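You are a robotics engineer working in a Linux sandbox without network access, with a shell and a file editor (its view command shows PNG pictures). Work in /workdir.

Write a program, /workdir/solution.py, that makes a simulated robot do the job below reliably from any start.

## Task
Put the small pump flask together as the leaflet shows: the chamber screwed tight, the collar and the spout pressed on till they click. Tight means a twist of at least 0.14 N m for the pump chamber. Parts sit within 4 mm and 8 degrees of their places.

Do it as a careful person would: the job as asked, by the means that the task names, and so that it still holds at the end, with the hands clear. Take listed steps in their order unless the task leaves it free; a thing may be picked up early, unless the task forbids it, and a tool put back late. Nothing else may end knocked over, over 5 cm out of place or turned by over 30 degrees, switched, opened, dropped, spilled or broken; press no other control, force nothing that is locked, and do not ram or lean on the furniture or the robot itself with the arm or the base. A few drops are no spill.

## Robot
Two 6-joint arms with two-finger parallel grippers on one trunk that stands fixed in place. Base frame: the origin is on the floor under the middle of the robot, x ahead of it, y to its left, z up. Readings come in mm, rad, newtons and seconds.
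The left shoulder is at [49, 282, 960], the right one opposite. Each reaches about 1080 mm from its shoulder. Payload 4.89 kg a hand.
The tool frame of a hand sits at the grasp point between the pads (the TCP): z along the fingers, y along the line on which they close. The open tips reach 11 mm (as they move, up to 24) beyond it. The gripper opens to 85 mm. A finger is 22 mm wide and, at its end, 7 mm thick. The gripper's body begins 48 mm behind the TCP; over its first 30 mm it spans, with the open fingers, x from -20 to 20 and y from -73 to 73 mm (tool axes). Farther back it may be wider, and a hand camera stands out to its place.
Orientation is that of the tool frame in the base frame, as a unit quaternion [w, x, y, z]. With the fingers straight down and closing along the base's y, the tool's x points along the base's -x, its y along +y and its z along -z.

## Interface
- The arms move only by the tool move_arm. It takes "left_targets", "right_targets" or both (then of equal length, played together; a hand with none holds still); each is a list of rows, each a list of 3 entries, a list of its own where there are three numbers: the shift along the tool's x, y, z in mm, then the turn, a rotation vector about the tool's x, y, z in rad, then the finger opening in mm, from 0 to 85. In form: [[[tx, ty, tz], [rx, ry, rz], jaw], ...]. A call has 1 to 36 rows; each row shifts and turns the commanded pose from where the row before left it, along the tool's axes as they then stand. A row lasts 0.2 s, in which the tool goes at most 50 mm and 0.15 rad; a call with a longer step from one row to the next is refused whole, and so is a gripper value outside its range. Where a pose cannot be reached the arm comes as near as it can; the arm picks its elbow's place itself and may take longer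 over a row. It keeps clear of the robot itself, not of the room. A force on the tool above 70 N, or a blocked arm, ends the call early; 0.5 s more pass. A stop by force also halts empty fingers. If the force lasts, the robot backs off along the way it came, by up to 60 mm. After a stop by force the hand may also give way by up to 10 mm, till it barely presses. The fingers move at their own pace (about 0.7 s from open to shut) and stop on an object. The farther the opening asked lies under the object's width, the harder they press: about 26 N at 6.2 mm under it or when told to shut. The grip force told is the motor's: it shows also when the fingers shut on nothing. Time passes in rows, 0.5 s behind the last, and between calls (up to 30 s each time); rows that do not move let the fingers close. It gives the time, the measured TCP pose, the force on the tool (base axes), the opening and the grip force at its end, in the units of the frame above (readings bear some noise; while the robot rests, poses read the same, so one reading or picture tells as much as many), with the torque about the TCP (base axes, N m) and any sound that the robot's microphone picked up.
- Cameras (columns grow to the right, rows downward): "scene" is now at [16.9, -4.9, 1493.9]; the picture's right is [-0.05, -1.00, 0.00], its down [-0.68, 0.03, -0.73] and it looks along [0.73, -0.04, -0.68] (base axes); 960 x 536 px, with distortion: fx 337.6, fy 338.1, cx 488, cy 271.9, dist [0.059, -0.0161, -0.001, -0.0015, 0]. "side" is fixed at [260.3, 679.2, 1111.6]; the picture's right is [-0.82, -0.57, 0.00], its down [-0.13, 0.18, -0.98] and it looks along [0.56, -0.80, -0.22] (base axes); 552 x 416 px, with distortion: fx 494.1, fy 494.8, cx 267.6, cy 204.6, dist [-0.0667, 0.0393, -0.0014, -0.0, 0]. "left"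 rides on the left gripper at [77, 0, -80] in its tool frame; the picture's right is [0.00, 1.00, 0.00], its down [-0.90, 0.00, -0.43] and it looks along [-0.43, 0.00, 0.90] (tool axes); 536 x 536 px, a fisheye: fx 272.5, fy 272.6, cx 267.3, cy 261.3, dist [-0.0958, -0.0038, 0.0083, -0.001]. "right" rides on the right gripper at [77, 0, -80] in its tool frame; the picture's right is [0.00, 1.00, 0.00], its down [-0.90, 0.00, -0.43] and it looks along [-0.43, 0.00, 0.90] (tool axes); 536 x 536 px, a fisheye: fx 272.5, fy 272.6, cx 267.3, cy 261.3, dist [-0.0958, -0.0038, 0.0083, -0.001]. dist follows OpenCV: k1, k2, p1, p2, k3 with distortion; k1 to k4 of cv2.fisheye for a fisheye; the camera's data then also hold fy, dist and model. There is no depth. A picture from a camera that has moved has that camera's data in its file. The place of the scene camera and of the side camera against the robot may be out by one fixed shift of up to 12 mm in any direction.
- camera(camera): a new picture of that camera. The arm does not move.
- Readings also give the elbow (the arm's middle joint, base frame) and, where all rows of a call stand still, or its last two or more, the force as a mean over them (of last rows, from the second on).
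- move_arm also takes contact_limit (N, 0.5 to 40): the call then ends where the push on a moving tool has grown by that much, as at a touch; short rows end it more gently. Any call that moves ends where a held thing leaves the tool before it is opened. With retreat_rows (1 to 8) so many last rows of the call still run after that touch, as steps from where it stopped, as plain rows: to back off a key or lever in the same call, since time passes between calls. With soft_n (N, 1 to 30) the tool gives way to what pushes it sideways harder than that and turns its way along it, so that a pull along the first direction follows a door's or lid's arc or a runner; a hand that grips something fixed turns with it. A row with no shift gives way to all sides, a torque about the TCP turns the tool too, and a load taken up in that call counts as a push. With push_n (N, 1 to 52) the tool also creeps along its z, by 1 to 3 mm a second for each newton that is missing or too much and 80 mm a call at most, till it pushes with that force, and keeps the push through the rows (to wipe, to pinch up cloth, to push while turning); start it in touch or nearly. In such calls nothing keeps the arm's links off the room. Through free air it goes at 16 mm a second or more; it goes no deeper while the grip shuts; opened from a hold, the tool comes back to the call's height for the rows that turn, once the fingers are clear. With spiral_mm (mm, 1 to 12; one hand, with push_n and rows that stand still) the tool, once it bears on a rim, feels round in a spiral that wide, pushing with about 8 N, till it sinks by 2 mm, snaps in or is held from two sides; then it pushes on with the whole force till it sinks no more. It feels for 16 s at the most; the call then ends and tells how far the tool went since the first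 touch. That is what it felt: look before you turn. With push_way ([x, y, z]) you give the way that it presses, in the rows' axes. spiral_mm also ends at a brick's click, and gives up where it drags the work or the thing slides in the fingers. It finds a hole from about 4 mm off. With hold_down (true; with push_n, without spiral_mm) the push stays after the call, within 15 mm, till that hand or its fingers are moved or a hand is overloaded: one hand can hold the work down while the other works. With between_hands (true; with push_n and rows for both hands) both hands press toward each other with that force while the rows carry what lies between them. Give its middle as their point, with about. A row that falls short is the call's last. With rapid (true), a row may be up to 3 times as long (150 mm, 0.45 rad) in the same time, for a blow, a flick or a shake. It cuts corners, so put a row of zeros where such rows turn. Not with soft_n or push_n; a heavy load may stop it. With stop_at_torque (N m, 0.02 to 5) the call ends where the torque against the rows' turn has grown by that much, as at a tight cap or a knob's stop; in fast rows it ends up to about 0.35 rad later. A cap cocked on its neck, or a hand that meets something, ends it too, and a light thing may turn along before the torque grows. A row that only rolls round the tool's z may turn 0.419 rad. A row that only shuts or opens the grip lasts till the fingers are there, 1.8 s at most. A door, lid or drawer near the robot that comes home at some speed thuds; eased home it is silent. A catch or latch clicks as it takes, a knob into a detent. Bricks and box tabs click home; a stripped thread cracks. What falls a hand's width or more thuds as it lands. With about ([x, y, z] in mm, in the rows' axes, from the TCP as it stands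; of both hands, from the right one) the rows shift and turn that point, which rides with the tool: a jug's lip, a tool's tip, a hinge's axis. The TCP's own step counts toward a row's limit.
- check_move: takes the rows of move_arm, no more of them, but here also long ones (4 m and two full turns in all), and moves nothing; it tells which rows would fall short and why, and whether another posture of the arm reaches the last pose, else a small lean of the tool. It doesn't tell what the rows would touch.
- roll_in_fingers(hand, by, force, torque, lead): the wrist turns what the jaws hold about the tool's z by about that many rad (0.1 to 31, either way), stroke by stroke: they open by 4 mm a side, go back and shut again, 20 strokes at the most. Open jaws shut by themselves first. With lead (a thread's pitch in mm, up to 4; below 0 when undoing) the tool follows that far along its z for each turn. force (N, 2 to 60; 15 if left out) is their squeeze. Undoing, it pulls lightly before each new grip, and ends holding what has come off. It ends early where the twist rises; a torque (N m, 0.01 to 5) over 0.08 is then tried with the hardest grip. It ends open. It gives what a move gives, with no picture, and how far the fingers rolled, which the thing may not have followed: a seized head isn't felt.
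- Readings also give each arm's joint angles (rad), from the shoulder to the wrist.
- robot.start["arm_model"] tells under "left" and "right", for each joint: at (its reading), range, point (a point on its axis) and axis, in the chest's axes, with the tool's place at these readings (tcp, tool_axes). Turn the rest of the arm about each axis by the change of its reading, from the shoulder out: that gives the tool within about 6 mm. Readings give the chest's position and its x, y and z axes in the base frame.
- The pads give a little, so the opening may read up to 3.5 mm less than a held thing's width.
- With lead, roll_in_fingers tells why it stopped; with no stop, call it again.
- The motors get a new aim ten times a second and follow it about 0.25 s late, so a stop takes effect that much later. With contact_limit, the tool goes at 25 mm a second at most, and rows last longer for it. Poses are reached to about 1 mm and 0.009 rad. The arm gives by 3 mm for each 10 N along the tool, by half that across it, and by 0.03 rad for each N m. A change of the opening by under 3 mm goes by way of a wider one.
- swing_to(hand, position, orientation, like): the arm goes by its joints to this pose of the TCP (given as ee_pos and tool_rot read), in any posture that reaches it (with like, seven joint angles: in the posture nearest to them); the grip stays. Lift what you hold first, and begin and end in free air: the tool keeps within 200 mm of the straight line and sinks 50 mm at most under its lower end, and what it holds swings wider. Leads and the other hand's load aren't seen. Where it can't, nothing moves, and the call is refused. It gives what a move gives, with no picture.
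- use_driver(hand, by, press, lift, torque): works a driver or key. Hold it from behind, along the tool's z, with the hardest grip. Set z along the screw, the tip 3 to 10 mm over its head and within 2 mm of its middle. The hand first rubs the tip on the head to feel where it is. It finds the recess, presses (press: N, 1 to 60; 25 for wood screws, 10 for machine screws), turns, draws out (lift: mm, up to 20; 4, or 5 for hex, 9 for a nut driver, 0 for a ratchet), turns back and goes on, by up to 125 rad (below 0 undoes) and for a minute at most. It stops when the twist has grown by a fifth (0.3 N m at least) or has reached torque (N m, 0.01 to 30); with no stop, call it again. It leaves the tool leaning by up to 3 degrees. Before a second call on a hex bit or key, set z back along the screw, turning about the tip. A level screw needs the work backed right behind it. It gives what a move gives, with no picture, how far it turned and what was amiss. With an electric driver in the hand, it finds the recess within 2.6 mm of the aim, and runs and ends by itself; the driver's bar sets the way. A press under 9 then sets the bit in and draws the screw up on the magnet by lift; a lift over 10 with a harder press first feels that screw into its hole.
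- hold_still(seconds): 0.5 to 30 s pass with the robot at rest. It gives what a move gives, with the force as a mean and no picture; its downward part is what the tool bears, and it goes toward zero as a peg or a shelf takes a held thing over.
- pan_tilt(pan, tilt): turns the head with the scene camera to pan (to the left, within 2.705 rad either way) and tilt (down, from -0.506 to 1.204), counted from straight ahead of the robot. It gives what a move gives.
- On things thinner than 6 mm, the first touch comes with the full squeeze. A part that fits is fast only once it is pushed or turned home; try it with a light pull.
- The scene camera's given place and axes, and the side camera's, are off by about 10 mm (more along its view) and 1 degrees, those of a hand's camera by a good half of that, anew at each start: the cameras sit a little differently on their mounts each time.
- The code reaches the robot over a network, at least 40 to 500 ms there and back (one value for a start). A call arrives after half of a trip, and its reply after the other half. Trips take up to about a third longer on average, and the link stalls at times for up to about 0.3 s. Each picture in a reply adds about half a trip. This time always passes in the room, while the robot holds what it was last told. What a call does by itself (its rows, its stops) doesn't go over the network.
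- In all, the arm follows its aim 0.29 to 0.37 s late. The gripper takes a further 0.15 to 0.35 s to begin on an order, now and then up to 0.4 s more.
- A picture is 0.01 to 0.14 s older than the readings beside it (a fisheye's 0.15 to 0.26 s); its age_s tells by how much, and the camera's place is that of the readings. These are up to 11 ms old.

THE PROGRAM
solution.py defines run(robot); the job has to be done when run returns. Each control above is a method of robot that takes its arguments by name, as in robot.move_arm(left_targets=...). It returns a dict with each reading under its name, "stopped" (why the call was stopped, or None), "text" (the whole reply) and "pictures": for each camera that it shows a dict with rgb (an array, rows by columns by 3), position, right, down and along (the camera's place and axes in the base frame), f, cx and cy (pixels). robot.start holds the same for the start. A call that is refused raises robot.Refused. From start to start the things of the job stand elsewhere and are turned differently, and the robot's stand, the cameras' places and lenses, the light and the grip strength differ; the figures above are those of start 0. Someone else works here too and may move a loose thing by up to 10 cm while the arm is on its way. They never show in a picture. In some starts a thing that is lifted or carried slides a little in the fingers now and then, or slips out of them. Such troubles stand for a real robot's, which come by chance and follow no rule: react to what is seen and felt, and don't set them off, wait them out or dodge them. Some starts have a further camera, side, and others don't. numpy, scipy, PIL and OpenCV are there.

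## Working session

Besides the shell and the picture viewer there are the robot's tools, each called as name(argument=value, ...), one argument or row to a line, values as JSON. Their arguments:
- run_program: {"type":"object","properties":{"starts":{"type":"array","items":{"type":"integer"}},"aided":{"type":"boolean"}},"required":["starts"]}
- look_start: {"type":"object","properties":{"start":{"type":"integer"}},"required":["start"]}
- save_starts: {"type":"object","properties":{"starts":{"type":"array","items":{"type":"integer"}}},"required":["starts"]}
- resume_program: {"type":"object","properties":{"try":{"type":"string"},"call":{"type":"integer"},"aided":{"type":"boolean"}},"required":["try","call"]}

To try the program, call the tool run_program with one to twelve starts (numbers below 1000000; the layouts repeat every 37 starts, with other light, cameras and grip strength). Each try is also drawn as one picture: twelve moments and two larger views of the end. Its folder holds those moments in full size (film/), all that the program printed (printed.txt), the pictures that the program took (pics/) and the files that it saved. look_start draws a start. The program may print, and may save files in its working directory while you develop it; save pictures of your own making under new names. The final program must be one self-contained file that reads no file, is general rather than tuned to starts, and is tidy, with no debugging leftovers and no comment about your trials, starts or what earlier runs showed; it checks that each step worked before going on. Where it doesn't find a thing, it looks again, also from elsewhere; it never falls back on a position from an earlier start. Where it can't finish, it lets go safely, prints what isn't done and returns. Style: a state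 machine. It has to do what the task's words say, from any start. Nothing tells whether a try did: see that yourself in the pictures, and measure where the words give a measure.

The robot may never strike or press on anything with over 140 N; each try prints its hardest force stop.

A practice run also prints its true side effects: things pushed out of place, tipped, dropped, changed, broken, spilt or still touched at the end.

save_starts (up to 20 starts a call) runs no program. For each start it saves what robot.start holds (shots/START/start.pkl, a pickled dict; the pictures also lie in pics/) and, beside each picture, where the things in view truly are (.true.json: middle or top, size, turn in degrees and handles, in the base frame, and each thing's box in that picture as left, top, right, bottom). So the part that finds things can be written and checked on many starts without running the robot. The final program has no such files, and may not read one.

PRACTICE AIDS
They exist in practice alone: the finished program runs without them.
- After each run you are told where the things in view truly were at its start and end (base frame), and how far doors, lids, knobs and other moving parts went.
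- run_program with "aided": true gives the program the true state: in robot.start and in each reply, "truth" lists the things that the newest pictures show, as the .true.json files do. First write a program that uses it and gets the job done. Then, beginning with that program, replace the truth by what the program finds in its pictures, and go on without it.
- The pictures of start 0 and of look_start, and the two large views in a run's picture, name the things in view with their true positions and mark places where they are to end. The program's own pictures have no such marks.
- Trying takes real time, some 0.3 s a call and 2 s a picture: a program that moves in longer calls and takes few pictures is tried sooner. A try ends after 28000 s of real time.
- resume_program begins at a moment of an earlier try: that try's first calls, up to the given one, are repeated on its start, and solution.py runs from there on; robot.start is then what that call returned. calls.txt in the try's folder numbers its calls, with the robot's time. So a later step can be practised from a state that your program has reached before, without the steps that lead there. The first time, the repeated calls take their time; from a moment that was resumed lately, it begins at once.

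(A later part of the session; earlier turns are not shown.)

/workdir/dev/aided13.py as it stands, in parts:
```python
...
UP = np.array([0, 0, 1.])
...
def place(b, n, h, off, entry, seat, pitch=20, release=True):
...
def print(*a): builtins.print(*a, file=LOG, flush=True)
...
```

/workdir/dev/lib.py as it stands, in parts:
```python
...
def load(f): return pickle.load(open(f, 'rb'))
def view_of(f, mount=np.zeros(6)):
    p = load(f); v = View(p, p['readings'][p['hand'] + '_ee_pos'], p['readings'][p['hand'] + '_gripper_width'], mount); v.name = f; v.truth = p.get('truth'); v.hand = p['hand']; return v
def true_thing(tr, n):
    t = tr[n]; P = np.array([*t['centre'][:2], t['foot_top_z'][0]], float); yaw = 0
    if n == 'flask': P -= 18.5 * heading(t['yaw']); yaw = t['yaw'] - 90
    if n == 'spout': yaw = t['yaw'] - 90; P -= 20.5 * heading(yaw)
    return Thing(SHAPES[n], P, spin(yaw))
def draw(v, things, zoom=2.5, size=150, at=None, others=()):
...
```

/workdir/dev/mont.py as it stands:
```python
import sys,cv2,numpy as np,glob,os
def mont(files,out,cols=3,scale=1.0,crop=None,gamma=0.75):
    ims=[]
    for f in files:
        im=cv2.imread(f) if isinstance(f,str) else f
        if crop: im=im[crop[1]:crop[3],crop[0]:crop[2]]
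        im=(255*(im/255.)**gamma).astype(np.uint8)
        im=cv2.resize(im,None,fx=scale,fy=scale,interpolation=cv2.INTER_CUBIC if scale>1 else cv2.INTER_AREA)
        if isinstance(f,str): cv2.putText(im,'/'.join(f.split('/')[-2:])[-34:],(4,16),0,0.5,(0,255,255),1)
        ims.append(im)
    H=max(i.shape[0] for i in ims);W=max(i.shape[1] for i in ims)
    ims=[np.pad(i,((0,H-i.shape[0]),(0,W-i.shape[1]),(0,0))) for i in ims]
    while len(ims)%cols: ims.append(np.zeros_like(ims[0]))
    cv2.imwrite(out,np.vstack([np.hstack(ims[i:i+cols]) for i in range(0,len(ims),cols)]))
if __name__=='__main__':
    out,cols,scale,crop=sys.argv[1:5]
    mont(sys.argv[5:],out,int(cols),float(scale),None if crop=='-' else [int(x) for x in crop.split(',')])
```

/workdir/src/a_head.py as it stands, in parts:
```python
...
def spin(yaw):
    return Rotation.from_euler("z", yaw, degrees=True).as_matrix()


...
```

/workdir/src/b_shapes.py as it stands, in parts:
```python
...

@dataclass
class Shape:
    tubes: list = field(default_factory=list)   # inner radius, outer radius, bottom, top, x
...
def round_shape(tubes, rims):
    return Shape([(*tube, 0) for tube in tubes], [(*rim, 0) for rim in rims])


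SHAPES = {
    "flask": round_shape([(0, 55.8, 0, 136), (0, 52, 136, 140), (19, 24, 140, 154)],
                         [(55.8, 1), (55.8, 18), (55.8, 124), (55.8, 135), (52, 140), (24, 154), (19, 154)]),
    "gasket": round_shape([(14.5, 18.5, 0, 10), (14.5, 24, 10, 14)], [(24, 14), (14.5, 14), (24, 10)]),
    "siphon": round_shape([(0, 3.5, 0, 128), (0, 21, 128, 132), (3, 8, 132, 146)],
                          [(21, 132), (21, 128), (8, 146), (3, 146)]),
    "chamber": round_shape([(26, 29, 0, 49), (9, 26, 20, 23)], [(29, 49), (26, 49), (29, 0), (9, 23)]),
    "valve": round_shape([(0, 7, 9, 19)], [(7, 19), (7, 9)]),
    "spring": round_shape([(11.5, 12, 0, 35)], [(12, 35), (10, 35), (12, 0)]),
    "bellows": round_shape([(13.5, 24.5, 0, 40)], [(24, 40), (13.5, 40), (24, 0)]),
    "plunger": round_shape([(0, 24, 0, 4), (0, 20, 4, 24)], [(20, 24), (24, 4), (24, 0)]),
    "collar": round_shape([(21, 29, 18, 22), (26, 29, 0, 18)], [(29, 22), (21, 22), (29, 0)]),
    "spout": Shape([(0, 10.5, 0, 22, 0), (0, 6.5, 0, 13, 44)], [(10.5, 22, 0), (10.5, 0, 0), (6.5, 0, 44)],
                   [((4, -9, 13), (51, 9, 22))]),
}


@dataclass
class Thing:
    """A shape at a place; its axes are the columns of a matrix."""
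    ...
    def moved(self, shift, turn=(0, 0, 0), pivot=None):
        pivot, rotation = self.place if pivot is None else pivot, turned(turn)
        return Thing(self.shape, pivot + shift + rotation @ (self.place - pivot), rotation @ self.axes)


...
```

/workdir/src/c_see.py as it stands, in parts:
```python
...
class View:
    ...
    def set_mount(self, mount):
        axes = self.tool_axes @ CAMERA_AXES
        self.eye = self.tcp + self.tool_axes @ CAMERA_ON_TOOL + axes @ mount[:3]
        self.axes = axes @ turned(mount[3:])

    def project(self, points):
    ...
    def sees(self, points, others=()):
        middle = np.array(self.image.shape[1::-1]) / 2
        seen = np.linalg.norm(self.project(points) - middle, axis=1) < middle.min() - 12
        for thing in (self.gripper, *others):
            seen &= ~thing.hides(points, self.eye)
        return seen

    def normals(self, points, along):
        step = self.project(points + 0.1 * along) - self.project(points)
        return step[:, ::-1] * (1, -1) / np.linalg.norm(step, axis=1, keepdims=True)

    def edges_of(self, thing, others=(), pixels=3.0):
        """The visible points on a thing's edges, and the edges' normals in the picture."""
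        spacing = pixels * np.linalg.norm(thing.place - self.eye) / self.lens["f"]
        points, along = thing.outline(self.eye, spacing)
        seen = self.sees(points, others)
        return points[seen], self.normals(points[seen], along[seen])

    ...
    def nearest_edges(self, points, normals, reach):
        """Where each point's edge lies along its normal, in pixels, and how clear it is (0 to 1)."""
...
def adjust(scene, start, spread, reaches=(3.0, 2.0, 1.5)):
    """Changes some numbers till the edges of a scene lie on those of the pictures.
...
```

View /workdir/v/s2.png

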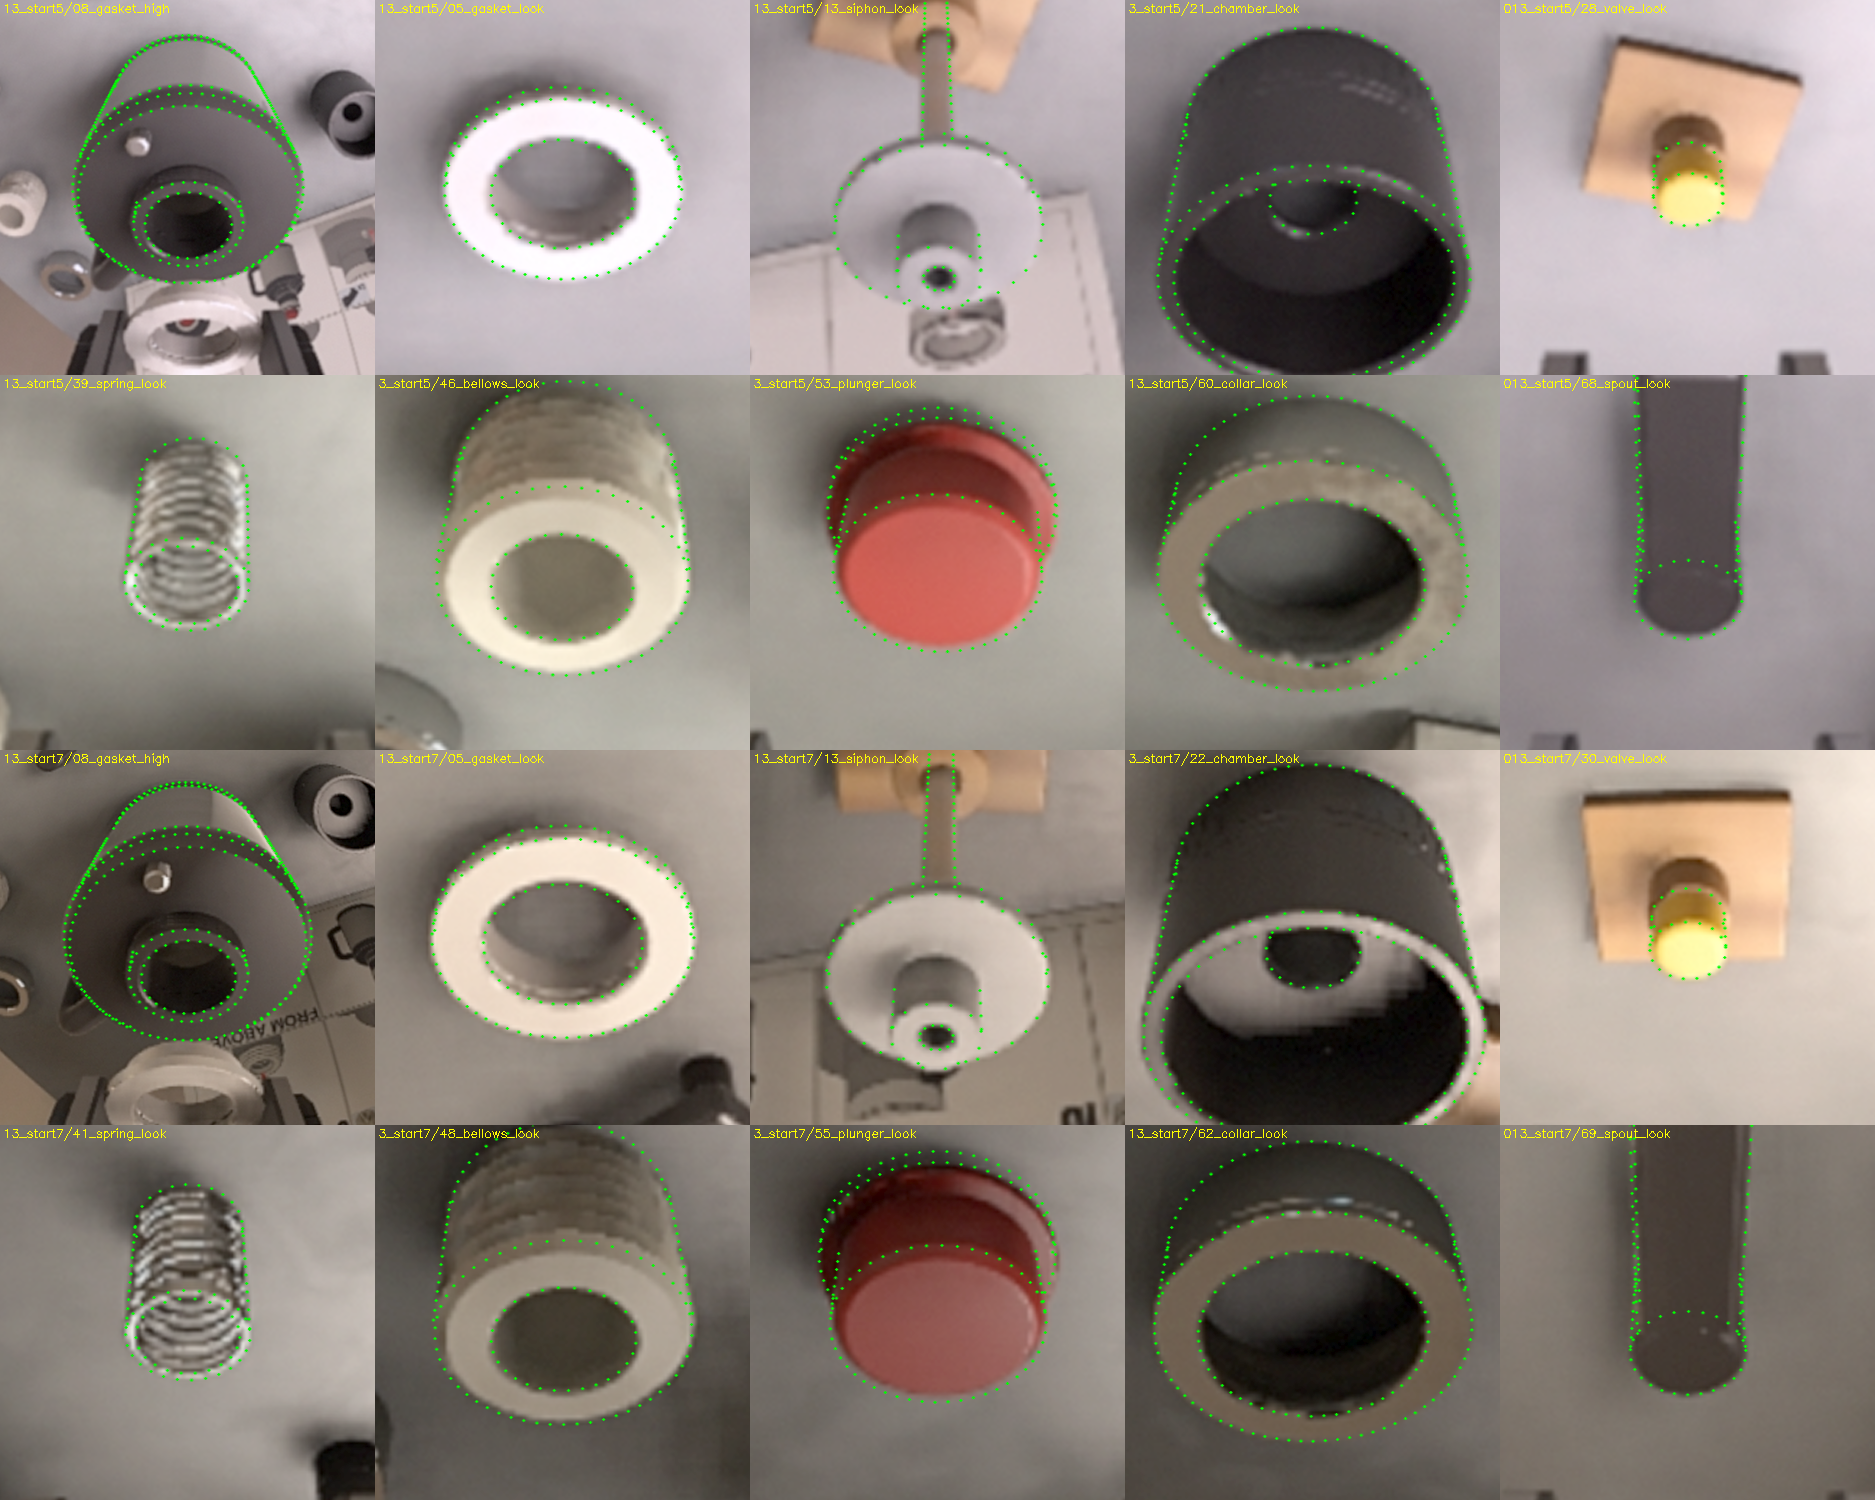

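```bash
cd /workdir; cat > dev/e8.py <<'EOF'
from lib import *
M = pickle.load(open('dev/mounts.pkl', 'rb'))
def sightings(n):
    S = []
    for s in range(1, 9):
        d = f'runs/013_start{s}'
        if n == 'flask':
            for k in ('gasket_high', 'gasket_over', 'siphon_high', 'valve_done', 'spring_done', 'spout_high'):
                for f in glob.glob(f'{d}/*_{k}.pkl')[:1]:
                    v = view_of(f); v.set_mount(M[s, v.hand]); oth = []
                    t = true_thing(v.truth, n)
                    if 'valve' in k or 'spr' in k or 'spout' in k: oth = [Thing(round_shape([(0, 29, 143, 192)], []), t.place)]
                    m = k.split('_')[0]
                    if 'done' not in k: oth.append(true_thing(v.truth, m))
                    if 'siphon' in k: oth = [Thing(round_shape([(0, 24.5, 143, 160)], []), t.place)]
                    S.append((v, t, oth, 2))
        else:
            for k in ('look', 'down', 'held', 'high', 'over'):
                for f in sorted(glob.glob(f'{d}/*_{n}_{k}.pkl'))[-1:]:
                    v = view_of(f); v.set_mount(M[s, v.hand]); t = true_thing(v.truth, n)
                    if np.linalg.norm(t.place + UP * t.shape.tubes[-1][3] - v.tcp) < 110 and v.truth[n]['tilt'] < 2 and (k in ('look', 'down', 'held') or t.place[2] > 800): S.append((v, t, [], 2 if k in ('look', 'down', 'held') else 3))
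        for f in glob.glob(f'runs/012_start{s}/*_survey.pkl'):
            v = view_of(f); v.set_mount(M[s, v.hand]); t = true_thing(v.truth, n)
            if np.linalg.norm(t.place + UP * t.shape.tubes[-1][3] - v.eye) < 290: S.append((v, t, [true_thing(v.truth, 'flask')] * (n != 'flask'), 2))
    return S
if __name__ == '__main__':
  for n in sys.argv[1:]:
    S = sightings(n); sh = SHAPES[n]
    for it in range(3):
        F = []
        for v, t, oth, k in S:
            mv = lambda x: t.moved(np.r_[x, 0][:3]); x, a = adjust(lambda x: [(v, mv(x), oth)], np.zeros(k), [0.6] * k if n == 'spout' else [2] * k); F.append((v, mv(x), oth, a))
        rep = []
        for i, (r, z, x0) in enumerate(sh.rims):
            A, b, w = [], [], []
            for v, t, oth, a in F:
                ang = np.arange(60) * np.pi / 30; rad = np.stack([np.cos(ang), np.sin(ang), 0 * ang], 1) @ t.axes.T; tan = np.cross(UP, rad)
                P = t.place + t.axes[:, 0] * x0 + r * rad + UP * z; ok = v.sees(P, [t, *oth])
                if ok.sum() < 3: continue
                P, rad = P[ok], rad[ok]; N = v.normals(P, tan[ok]); e, c = v.nearest_edges(P, N, (4, 2.5, 2)[it]); g = lambda P: (v.project(P) * N).sum(1)
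                A.append(np.stack([g(P + 0.1 * rad) - g(P), g(P + 0.1 * UP) - g(P)], 1) * 10); b.append(e - g(P)); w.append(c)
            A, b, w = np.vstack(A), np.concatenate(b), np.concatenate(w); x = np.zeros(2)
            for _ in range(20): W = w ** 2 / (1 + ((b - A @ x) / (1.5, 1, 0.7)[it]) ** 2) ** 2; x = np.linalg.solve(A.T @ (W[:, None] * A) + np.eye(2) * 3, A.T @ (W * b))
            sh.rims[i] = (round(r + x[0], 1), round(z + x[1], 1), x0); rep.append('(%.1f, %.1f) q%.2f' % (r + x[0], z + x[1], np.mean(w * np.exp(-(b - A @ x) ** 2))))
        if it == 2: print(n, len(S), 'agree %.2f' % np.mean([f[3] for f in F]), rep)
    ims = [draw(v, [t], 1.8, 170, others=oth) for v, t, oth, a in F if '_high' in v.name][:6]; mont(ims, f'v/fit_{n}.png', 6, 1, None, 1)
EOF
python3 - <<'EOF'
s=open('/workdir/src/b_shapes.py').read()
s=s.replace('[(24, 40), (13.5, 40), (24, 0)]','[(22.5, 40), (13.5, 40), (22.5, 0)]')
s=s.replace('round_shape([(0, 24, 0, 4), (0, 20, 4, 24)], [(20, 24), (24, 4), (24, 0)])','round_shape([(0, 23.5, 4, 7), (0, 19.5, 7, 24)], [(18.5, 24), (23.5, 7), (23.5, 4), (19.5, 7)])')
s=s.replace('[(24, 14), (14.5, 14), (24, 10)]','[(24, 14), (14.5, 14), (24, 10), (18, 0)]')
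s=s.replace('[(21, 132), (21, 128), (8, 146), (3, 146)]','[(21, 132), (21, 128), (8, 146), (3, 146), (8, 132)]')
open('/workdir/src/b_shapes.py','w').write(s)
EOF
time (python3 dev/e8.py flask gasket siphon chamber valve > v/o1.txt & python3 dev/e8.py spring bellows plunger collar spout > v/o2.txt; wait); cat v/o1.txt v/o2.txt; python3 dev/mont.py v/s2.png 1 1 - v/fit_{gasket,siphon,valve,spring,plunger,spout}.png
```

```text
spring 61 agree 0.53 ['(10.9, 35.0) q0.59', '(10.5, 34.9) q0.57', '(11.5, 2.0) q0.44']Traceback (most recent call last):
  File "/workdir/dev/e8.py", line 42, in <module>
    A, b, w = np.vstack(A), np.concatenate(b), np.concatenate(w); x = np.zeros(2)
              ~~~~~~~~~^^^
    return _nx.concatenate(arrs, 0, dtype=dtype, casting=casting)
           ~~~~~~~~~~~~~~~^^^^^^^^^^^^^^^^^^^^^^^^^^^^^^^^^^^^^^^
ValueError: need at least one array to concatenate
Traceback (most recent call last):
  File "/workdir/dev/e8.py", line 42, in <module>
    A, b, w = np.vstack(A), np.concatenate(b), np.concatenate(w); x = np.zeros(2)
              ~~~~~~~~~^^^
ValueError: need at least one array to concatenate

real	0m20.911s
user	0m27.134s
sys	0m5.600s
[ WARN:0@0.046] global loadsave.cpp:275 findDecoder imread_('v/fit_gasket.png'): can't open/read file: check file path/integrity
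Traceback (most recent call last):
  File "/workdir/dev/mont.py", line 17, in <module>
    mont(sys.argv[5:],out,int(cols),float(scale),None if crop=='-' else [int(x) for x in crop.split(',')])
    ~~~~^^^^^^^^^^^^^^^^^^^^^^^^^^^^^^^^^^^^^^^^^^^^^^^^^^^^^^^^^^^^^^^^^^^^^^^^^^^^^^^^^^^^^^^^^^^^^^^^^^
  File "/workdir/dev/mont.py", line 7, in mont
    im=(255*(im/255.)**gamma).astype(np.uint8)
             ~~^~~~~
TypeError: unsupported operand type(s) for /: 'NoneType' and 'float'
```

View /workdir/v/s2.png

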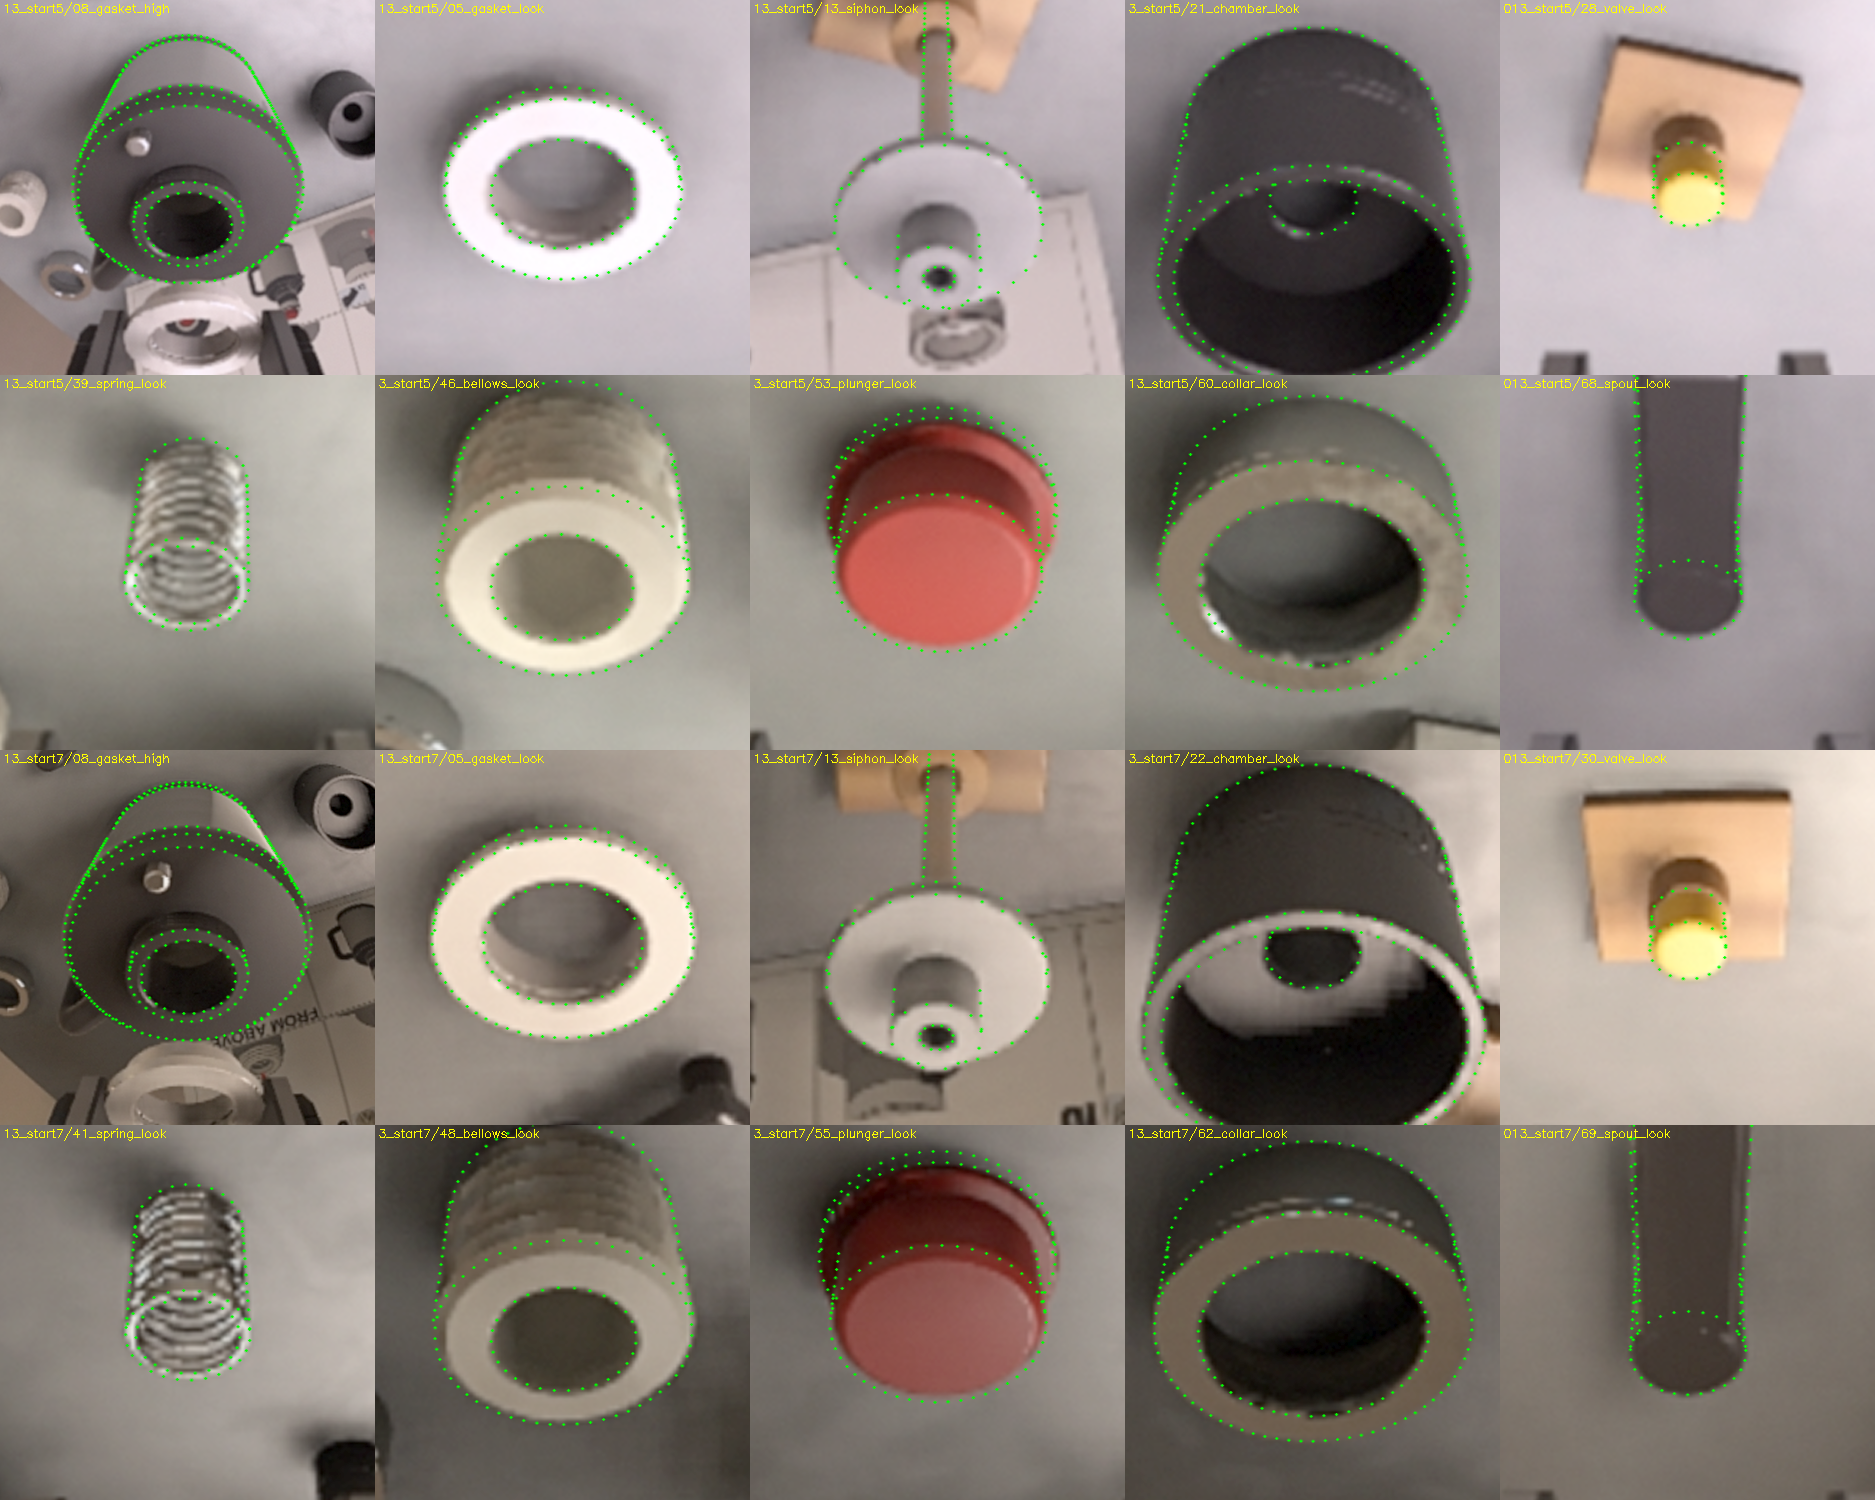

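```bash
cd /workdir; python3 - <<'EOF'
s=open('/workdir/dev/e8.py').read()
s=s.replace("S = sightings(n); sh = SHAPES[n]","S = sightings(n); sh = SHAPES[n]; rims0 = list(sh.rims)")
s=s.replace("ok = v.sees(P, [t, *oth])","ok = v.sees(P + (rims0[i][0] - r) * rad + UP * (rims0[i][1] - z), [t, *oth])")
open('/workdir/dev/e8.py','w').write(s)
s=open('/workdir/src/b_shapes.py').read()
s=s.replace('round_shape([(13.5, 24.5, 0, 40)], [(22.5, 40), (13.5, 40), (22.5, 0)])','round_shape([(13.5, 22.5, 0, 40), (13.5, 23.5, 4, 36)], [(22.5, 40), (13.5, 40), (23.5, 4)])')
s=s.replace('[(0, 23.5, 4, 7), (0, 19.5, 7, 24)]','[(0, 23.5, 4, 7), (0, 19.5, 7, 23)]')
s=s.replace('[(24, 14), (14.5, 14), (24, 10), (18, 0)]','[(24, 14), (14.5, 14), (24, 10), (18.5, 0)]')
s=s.replace('[(12, 35), (10, 35), (12, 0)]','[(12, 35), (10, 35), (12, 2)]')
open('/workdir/src/b_shapes.py','w').write(s)
EOF
export OMP_NUM_THREADS=1; time (python3 dev/e8.py flask gasket siphon chamber valve > v/o1.txt & python3 dev/e8.py spring bellows plunger collar spout > v/o2.txt; wait); cat v/o1.txt v/o2.txt; python3 dev/mont.py v/s3.png 1 1 - v/fit_{gasket,siphon,valve,spring,plunger,spout}.png
```

```text
flask 110 agree 0.56 ['(56.1, 1.1) q0.65', '(55.1, 16.8) q0.68', '(55.2, 120.9) q0.64', '(56.4, 133.1) q0.36', '(52.3, 140.1) q0.57', '(24.7, 154.2) q0.49', '(19.0, 153.9) q0.69']
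gasket 51 agree 0.63 ['(24.0, 14.0) q0.67', '(15.0, 13.6) q0.67', '(24.0, 10.4) q0.61', '(18.9, 1.2) q0.54']
siphon 67 agree 0.53 ['(21.0, 132.0) q0.60', '(20.9, 127.9) q0.49', '(7.9, 146.3) q0.61', '(3.1, 146.3) q0.65', '(8.0, 132.8) q0.67']
chamber 51 agree 0.53 ['(29.0, 49.1) q0.51', '(25.5, 49.0) q0.54', '(29.3, 0.7) q0.63', '(8.5, 22.8) q0.53']
valve 56 agree 0.55 ['(6.8, 19.0) q0.59', '(6.8, 9.7) q0.46']
spring 61 agree 0.55 ['(10.8, 35.0) q0.62', '(10.6, 34.9) q0.58', '(11.8, 2.9) q0.45']
bellows 62 agree 0.54 ['(22.2, 40.3) q0.59', '(13.9, 40.1) q0.70', '(24.6, 2.9) q0.55']
plunger 54 agree 0.61 ['(17.7, 24.6) q0.62', '(23.7, 7.8) q0.59', '(23.9, 4.3) q0.64', '(20.0, 7.4) q0.58']
collar 39 agree 0.57 ['(29.0, 22.1) q0.58', '(20.6, 21.5) q0.60', '(29.2, 0.4) q0.53']
spout 41 agree 0.47 ['(9.8, 22.1) q0.38', '(10.5, 2.0) q0.55', '(6.2, 2.0) q0.63']
real	0m56.477s
user	1m22.198s
sys	0m7.983s
```

View /workdir/v/s3.png

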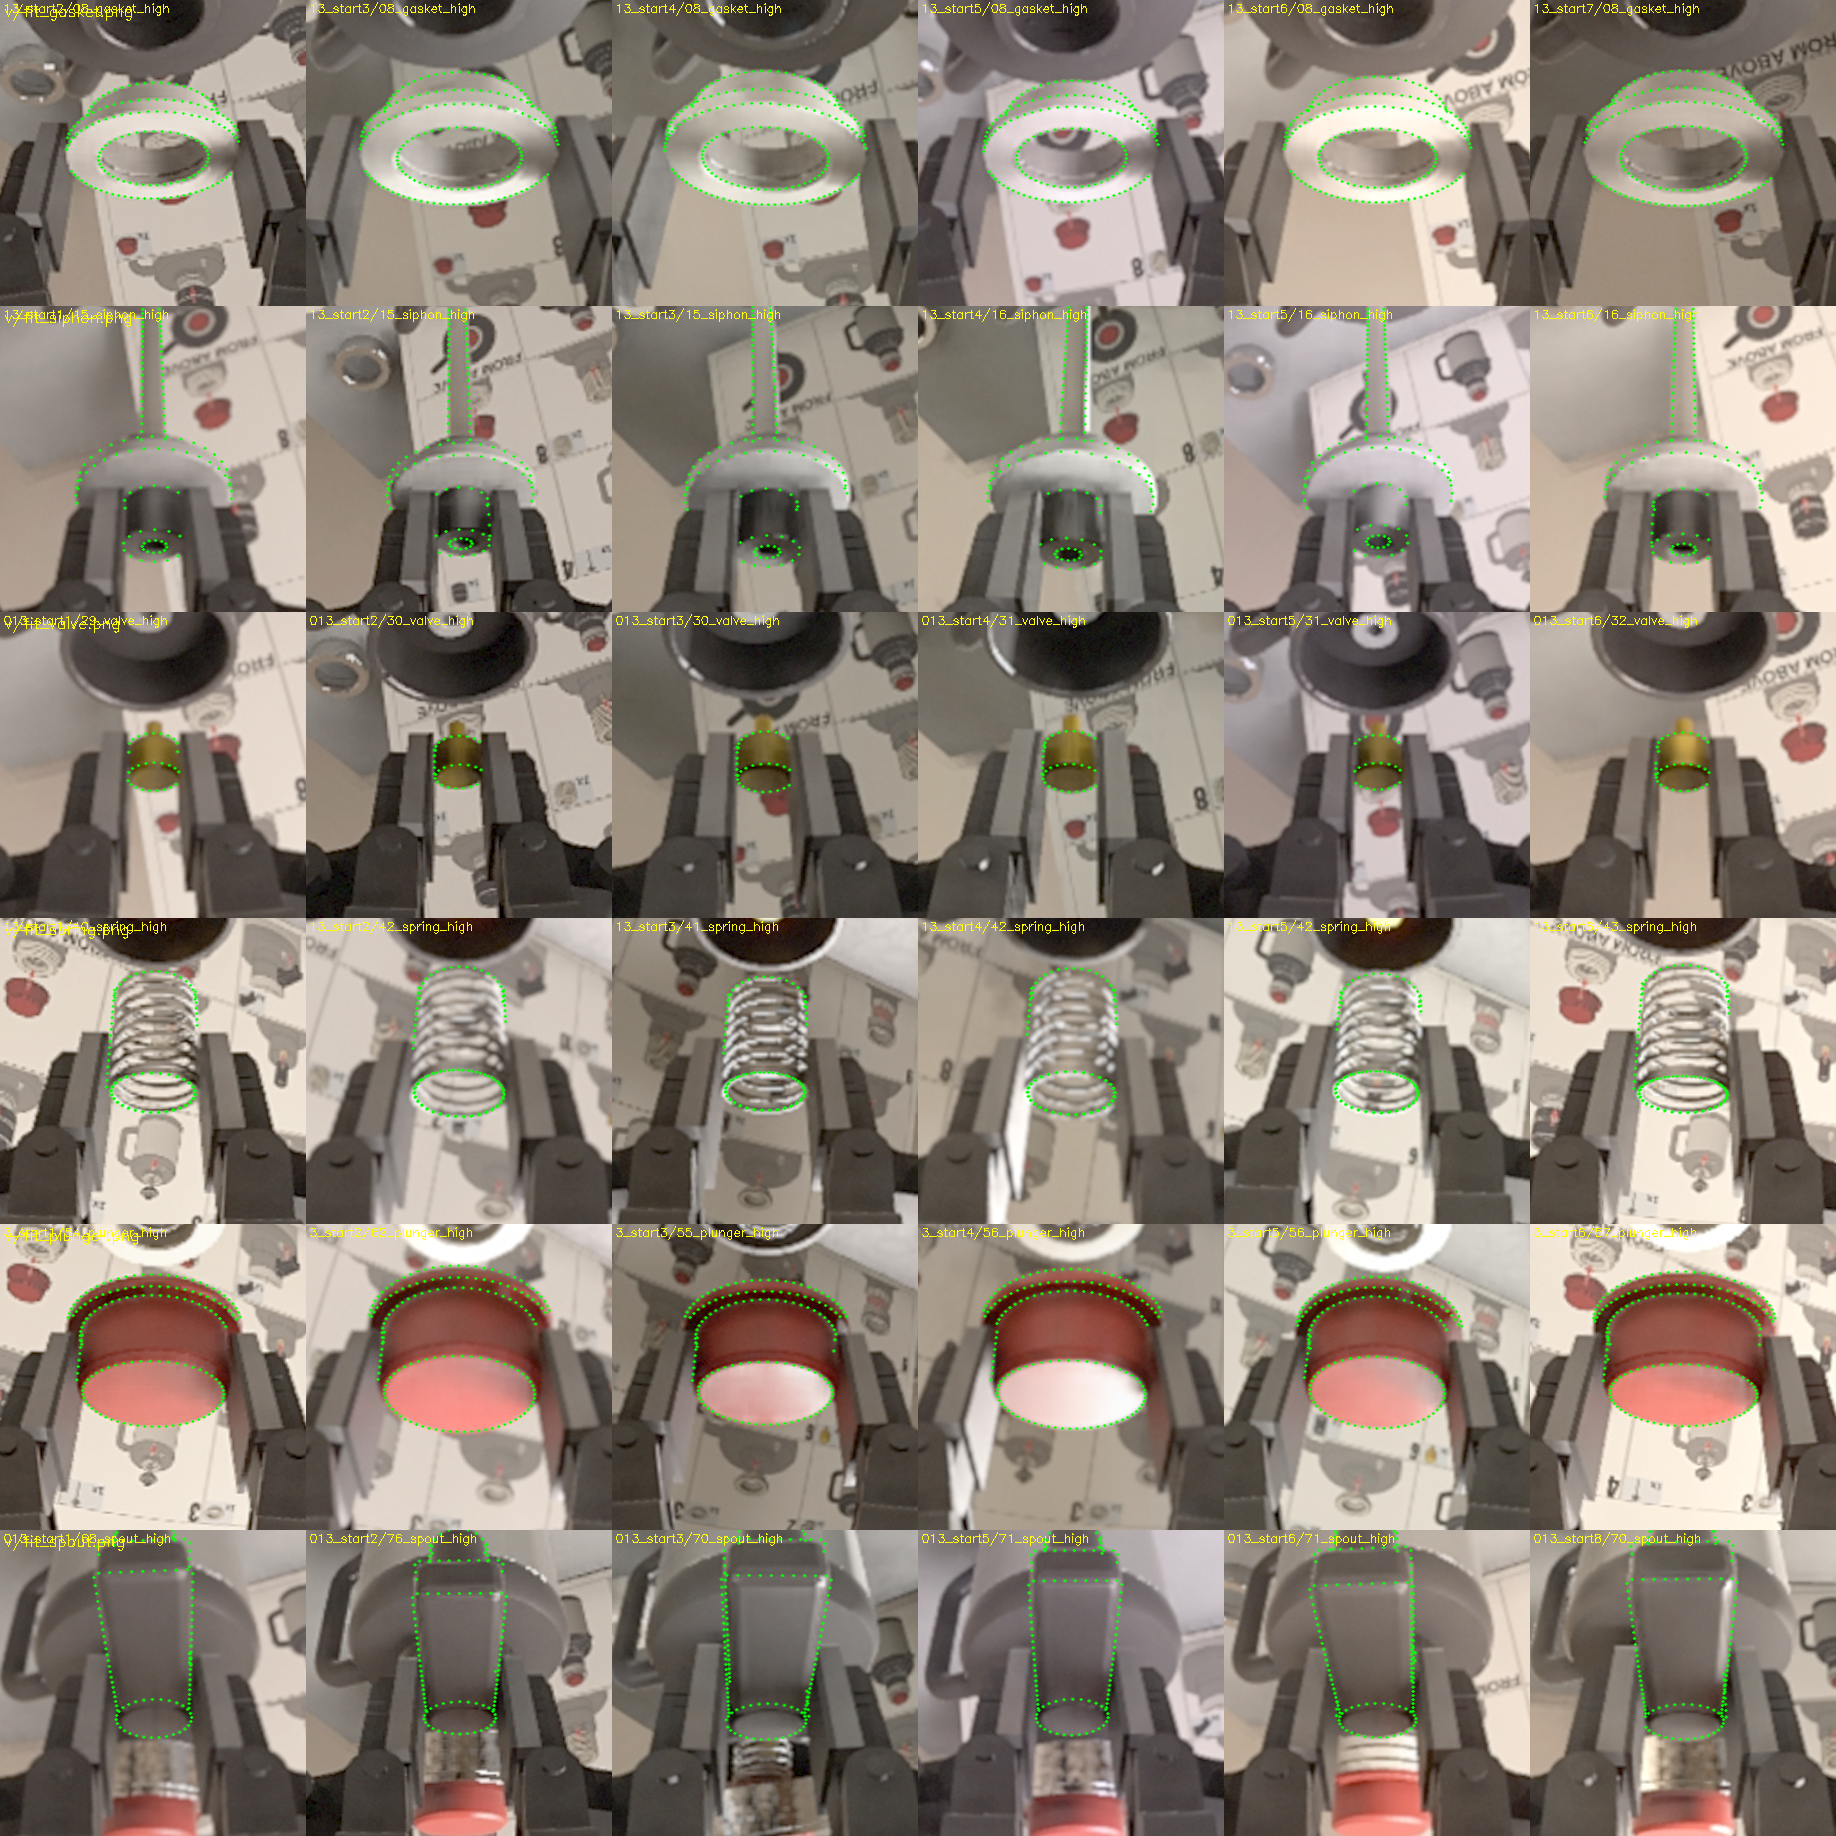

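```bash
cd /workdir; python3 - <<'EOF'
s=open('/workdir/src/b_shapes.py').read()
a=s.index('SHAPES = {'); b=s.index('@dataclass\nclass Thing')
s=s[:a]+'''SHAPES = {
    "flask": round_shape([(0, 55.2, 0, 121), (0, 55.8, 121, 134), (0, 52, 134, 140), (19, 24.5, 140, 154)],
                         [(56, 1), (55.2, 17), (55.3, 121), (52.3, 140), (24.5, 154), (19, 154)]),
    "gasket": round_shape([(15, 18.8, 1, 10), (15, 24, 10, 14)], [(24, 14), (15, 13.7), (24, 10.3), (18.8, 1)]),
    "siphon": round_shape([(0, 3.5, 0, 128), (0, 21, 128, 132), (3, 8, 132, 146)],
                          [(21, 132), (21, 128), (8, 146), (3, 146), (8, 132.5)]),
    "chamber": round_shape([(25.5, 29, 0, 49), (8.5, 26, 20, 23)], [(29, 49), (25.5, 49), (29.2, 0.6), (8.5, 23)]),
    "valve": round_shape([(0, 2.4, 0, 9.5), (0, 6.8, 9.5, 19)], [(6.8, 19), (6.8, 9.5)]),
    "spring": round_shape([(11.8, 11.8, 2, 34)], [(10.8, 35), (11.8, 2.8)]),
    "bellows": round_shape([(14, 22.2, 36, 40), (14, 24, 3, 36)], [(22.2, 40.2), (14, 40), (24.5, 3)]),
    "plunger": round_shape([(0, 23.8, 4, 7.5), (0, 20, 7.5, 22)], [(17.8, 24.4), (23.8, 7.8), (23.9, 4.2), (20, 7.5)]),
    "collar": round_shape([(20.6, 29, 18, 22), (26, 29, 0, 18)], [(29, 22), (20.6, 21.6), (29.2, 0.4)]),
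    "spout": Shape([(0, 10.5, 1, 21, 0), (0, 6.3, 1, 12, 44)], [(10, 22, 0), (10.5, 1.5, 0), (6.3, 1.5, 44)],
                   [((4, -9, 12), (51, 9, 22))]),
}


'''+s[b:]
open('/workdir/src/b_shapes.py','w').write(s)
EOF
export OMP_NUM_THREADS=1; python3 dev/e5.py | cut -c1-150 | awk '{print $1,$2,$(NF-9),$(NF-8),$(NF-7),$(NF-6),$(NF-5),$(NF-4),$(NF-3),$(NF-2),$(NF-1)}' | head -16
cat > dev/e9.py <<'EOF'
from e8 import *
S = sightings('spout')
def shape(p):
    xe, hw, z0, z1, nx, nr, nz, sr, sz, s0 = p
    return Shape([(0, 10.5, 1, 21, 0), (0, nr, nz, z0, nx)], [(sr, sz, 0), (10.5, s0, 0), (nr, nz, nx)], [((4, -hw, z0), (xe, hw, z1))])
p = np.array([51, 9, 12, 22, 44, 6.3, 1.5, 10, 22, 1.5])
def qual(sh, F):
    q = []
    for v, t, oth in F:
        P, N = v.edges_of(Thing(sh, t.place, t.axes), oth)
        if len(P) > 10: e, c = v.nearest_edges(P, N, 3); q.append(np.mean(c * np.exp(-0.6 * (e - (v.project(P) * N).sum(1)) ** 2)))
    return np.mean(q)
for it in range(3):
    F = []
    for v, t, oth, k in S:
        t = Thing(shape(p), t.place, t.axes); mv = lambda x: t.moved((*x[:2], 0), (0, 0, x[2])); x, a = adjust(lambda x: [(v, mv(x), oth)], np.zeros(3), [1, 1, 2]); F.append((v, mv(x), oth))
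    for i in range(len(p)):
        D = np.array([-4, -3, -2, -1, 0, 1, 2, 3]) / (1 + 2 * (it > 0)); p[i] += D[np.argmax([qual(shape(p + d * np.eye(len(p))[i]), F) for d in D])]
    print(p, qual(shape(p), F))
ims = [draw(v, [t], 1.6, 190, at=v.project(t.place + 22 * t.axes[:, 0] + 15 * UP)) for v, t, oth in F if '_look' in v.name or '_down' in v.name][:6]
# peg and handle, seen square to the flask
from geo import plane
for s, k in ((5, 'gasket_high'), (7, 'valve_done'), (7, 'spring_done'), (8, 'spring_done'), (2, 'spring_over'), (4, 'bellows_over')):
    v = view_of(glob.glob(f'runs/013_start{s}/*_{k}.pkl')[0]); v.set_mount(M[s, v.hand]); t = true_thing(v.truth, 'flask')
    peg = Thing(round_shape([(0, 4, 140, 149)], [(4, 149), (4, 140)]), t.place + 44 * t.axes[:, 0])
    h = Thing(Shape(boxes=[((56, -7, 116), (100, 7, 130)), ((86, -7, 30), (100, 7, 116))], tubes=[(0, 1, 0, 1, 0)]), t.place, t.axes @ spin(115))
    ims.append(draw(v, [peg, h] , 1.6, 190, at=v.project(t.place + 130 * UP + 35 * h.axes[:, 0]), others=[t]))
mont(ims, 'v/s3.png', 6, 1, None, 1)
EOF
python3 dev/e9.py
```

```text
1 left agree 0.57 mean [-0.19 0.15] sd [0.56 0.6 ]
1 right 0.02] agree 0.60 mean [0.05 0.29] sd [0.4 0.46]
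2 left 0.12] agree 0.64 mean [0.09 0.18] sd [0.48 0.75]
2 right agree 0.53 mean [ 0.35 -0.12] sd [1.02 1.08]
3 left -0.09] agree 0.64 mean [0.37 0.53] sd [0.68 0.77]
3 right 0.15] agree 0.64 mean [-0.27 0.32] sd [0.43 0.54]
4 left 0.03] agree 0.60 mean [0.2 0.41] sd [0.12 0.61]
4 right 0.35] agree 0.54 mean [0.32 0.07] sd [0.64 0.53]
5 left ] agree 0.60 mean [-0.03 0.33] sd [0.34 0.59]
5 right -0.02] agree 0.61 mean [0.08 0.03] sd [0.33 0.66]
6 left -0.04] agree 0.60 mean [0.1 0.19] sd [0.66 0.88]
6 right -0.01] agree 0.63 mean [0.08 0.64] sd [0.14 0.15]
7 left 0.19] agree 0.65 mean [0.28 0.28] sd [0.48 0.52]
7 right 0.04] agree 0.66 mean [-0.02 0.22] sd [0.27 0.49]
8 left -0.23] agree 0.59 mean [0.26 0.28] sd [0.53 0.75]
8 right 0.26] agree 0.64 mean [0.69 0.57] sd [0.3 0.62]
[51.   9.  13.  21.  44.   6.3  1.5 10.  19.   1.5] 0.5054374364014037
[50.67  9.   12.67 21.   44.    6.3   1.5   8.67 17.67  2.5 ] 0.5309457048046149
[50.67  9.   13.   21.   44.    6.3   1.5   7.33 16.33  1.5 ] 0.5345271940148209
```

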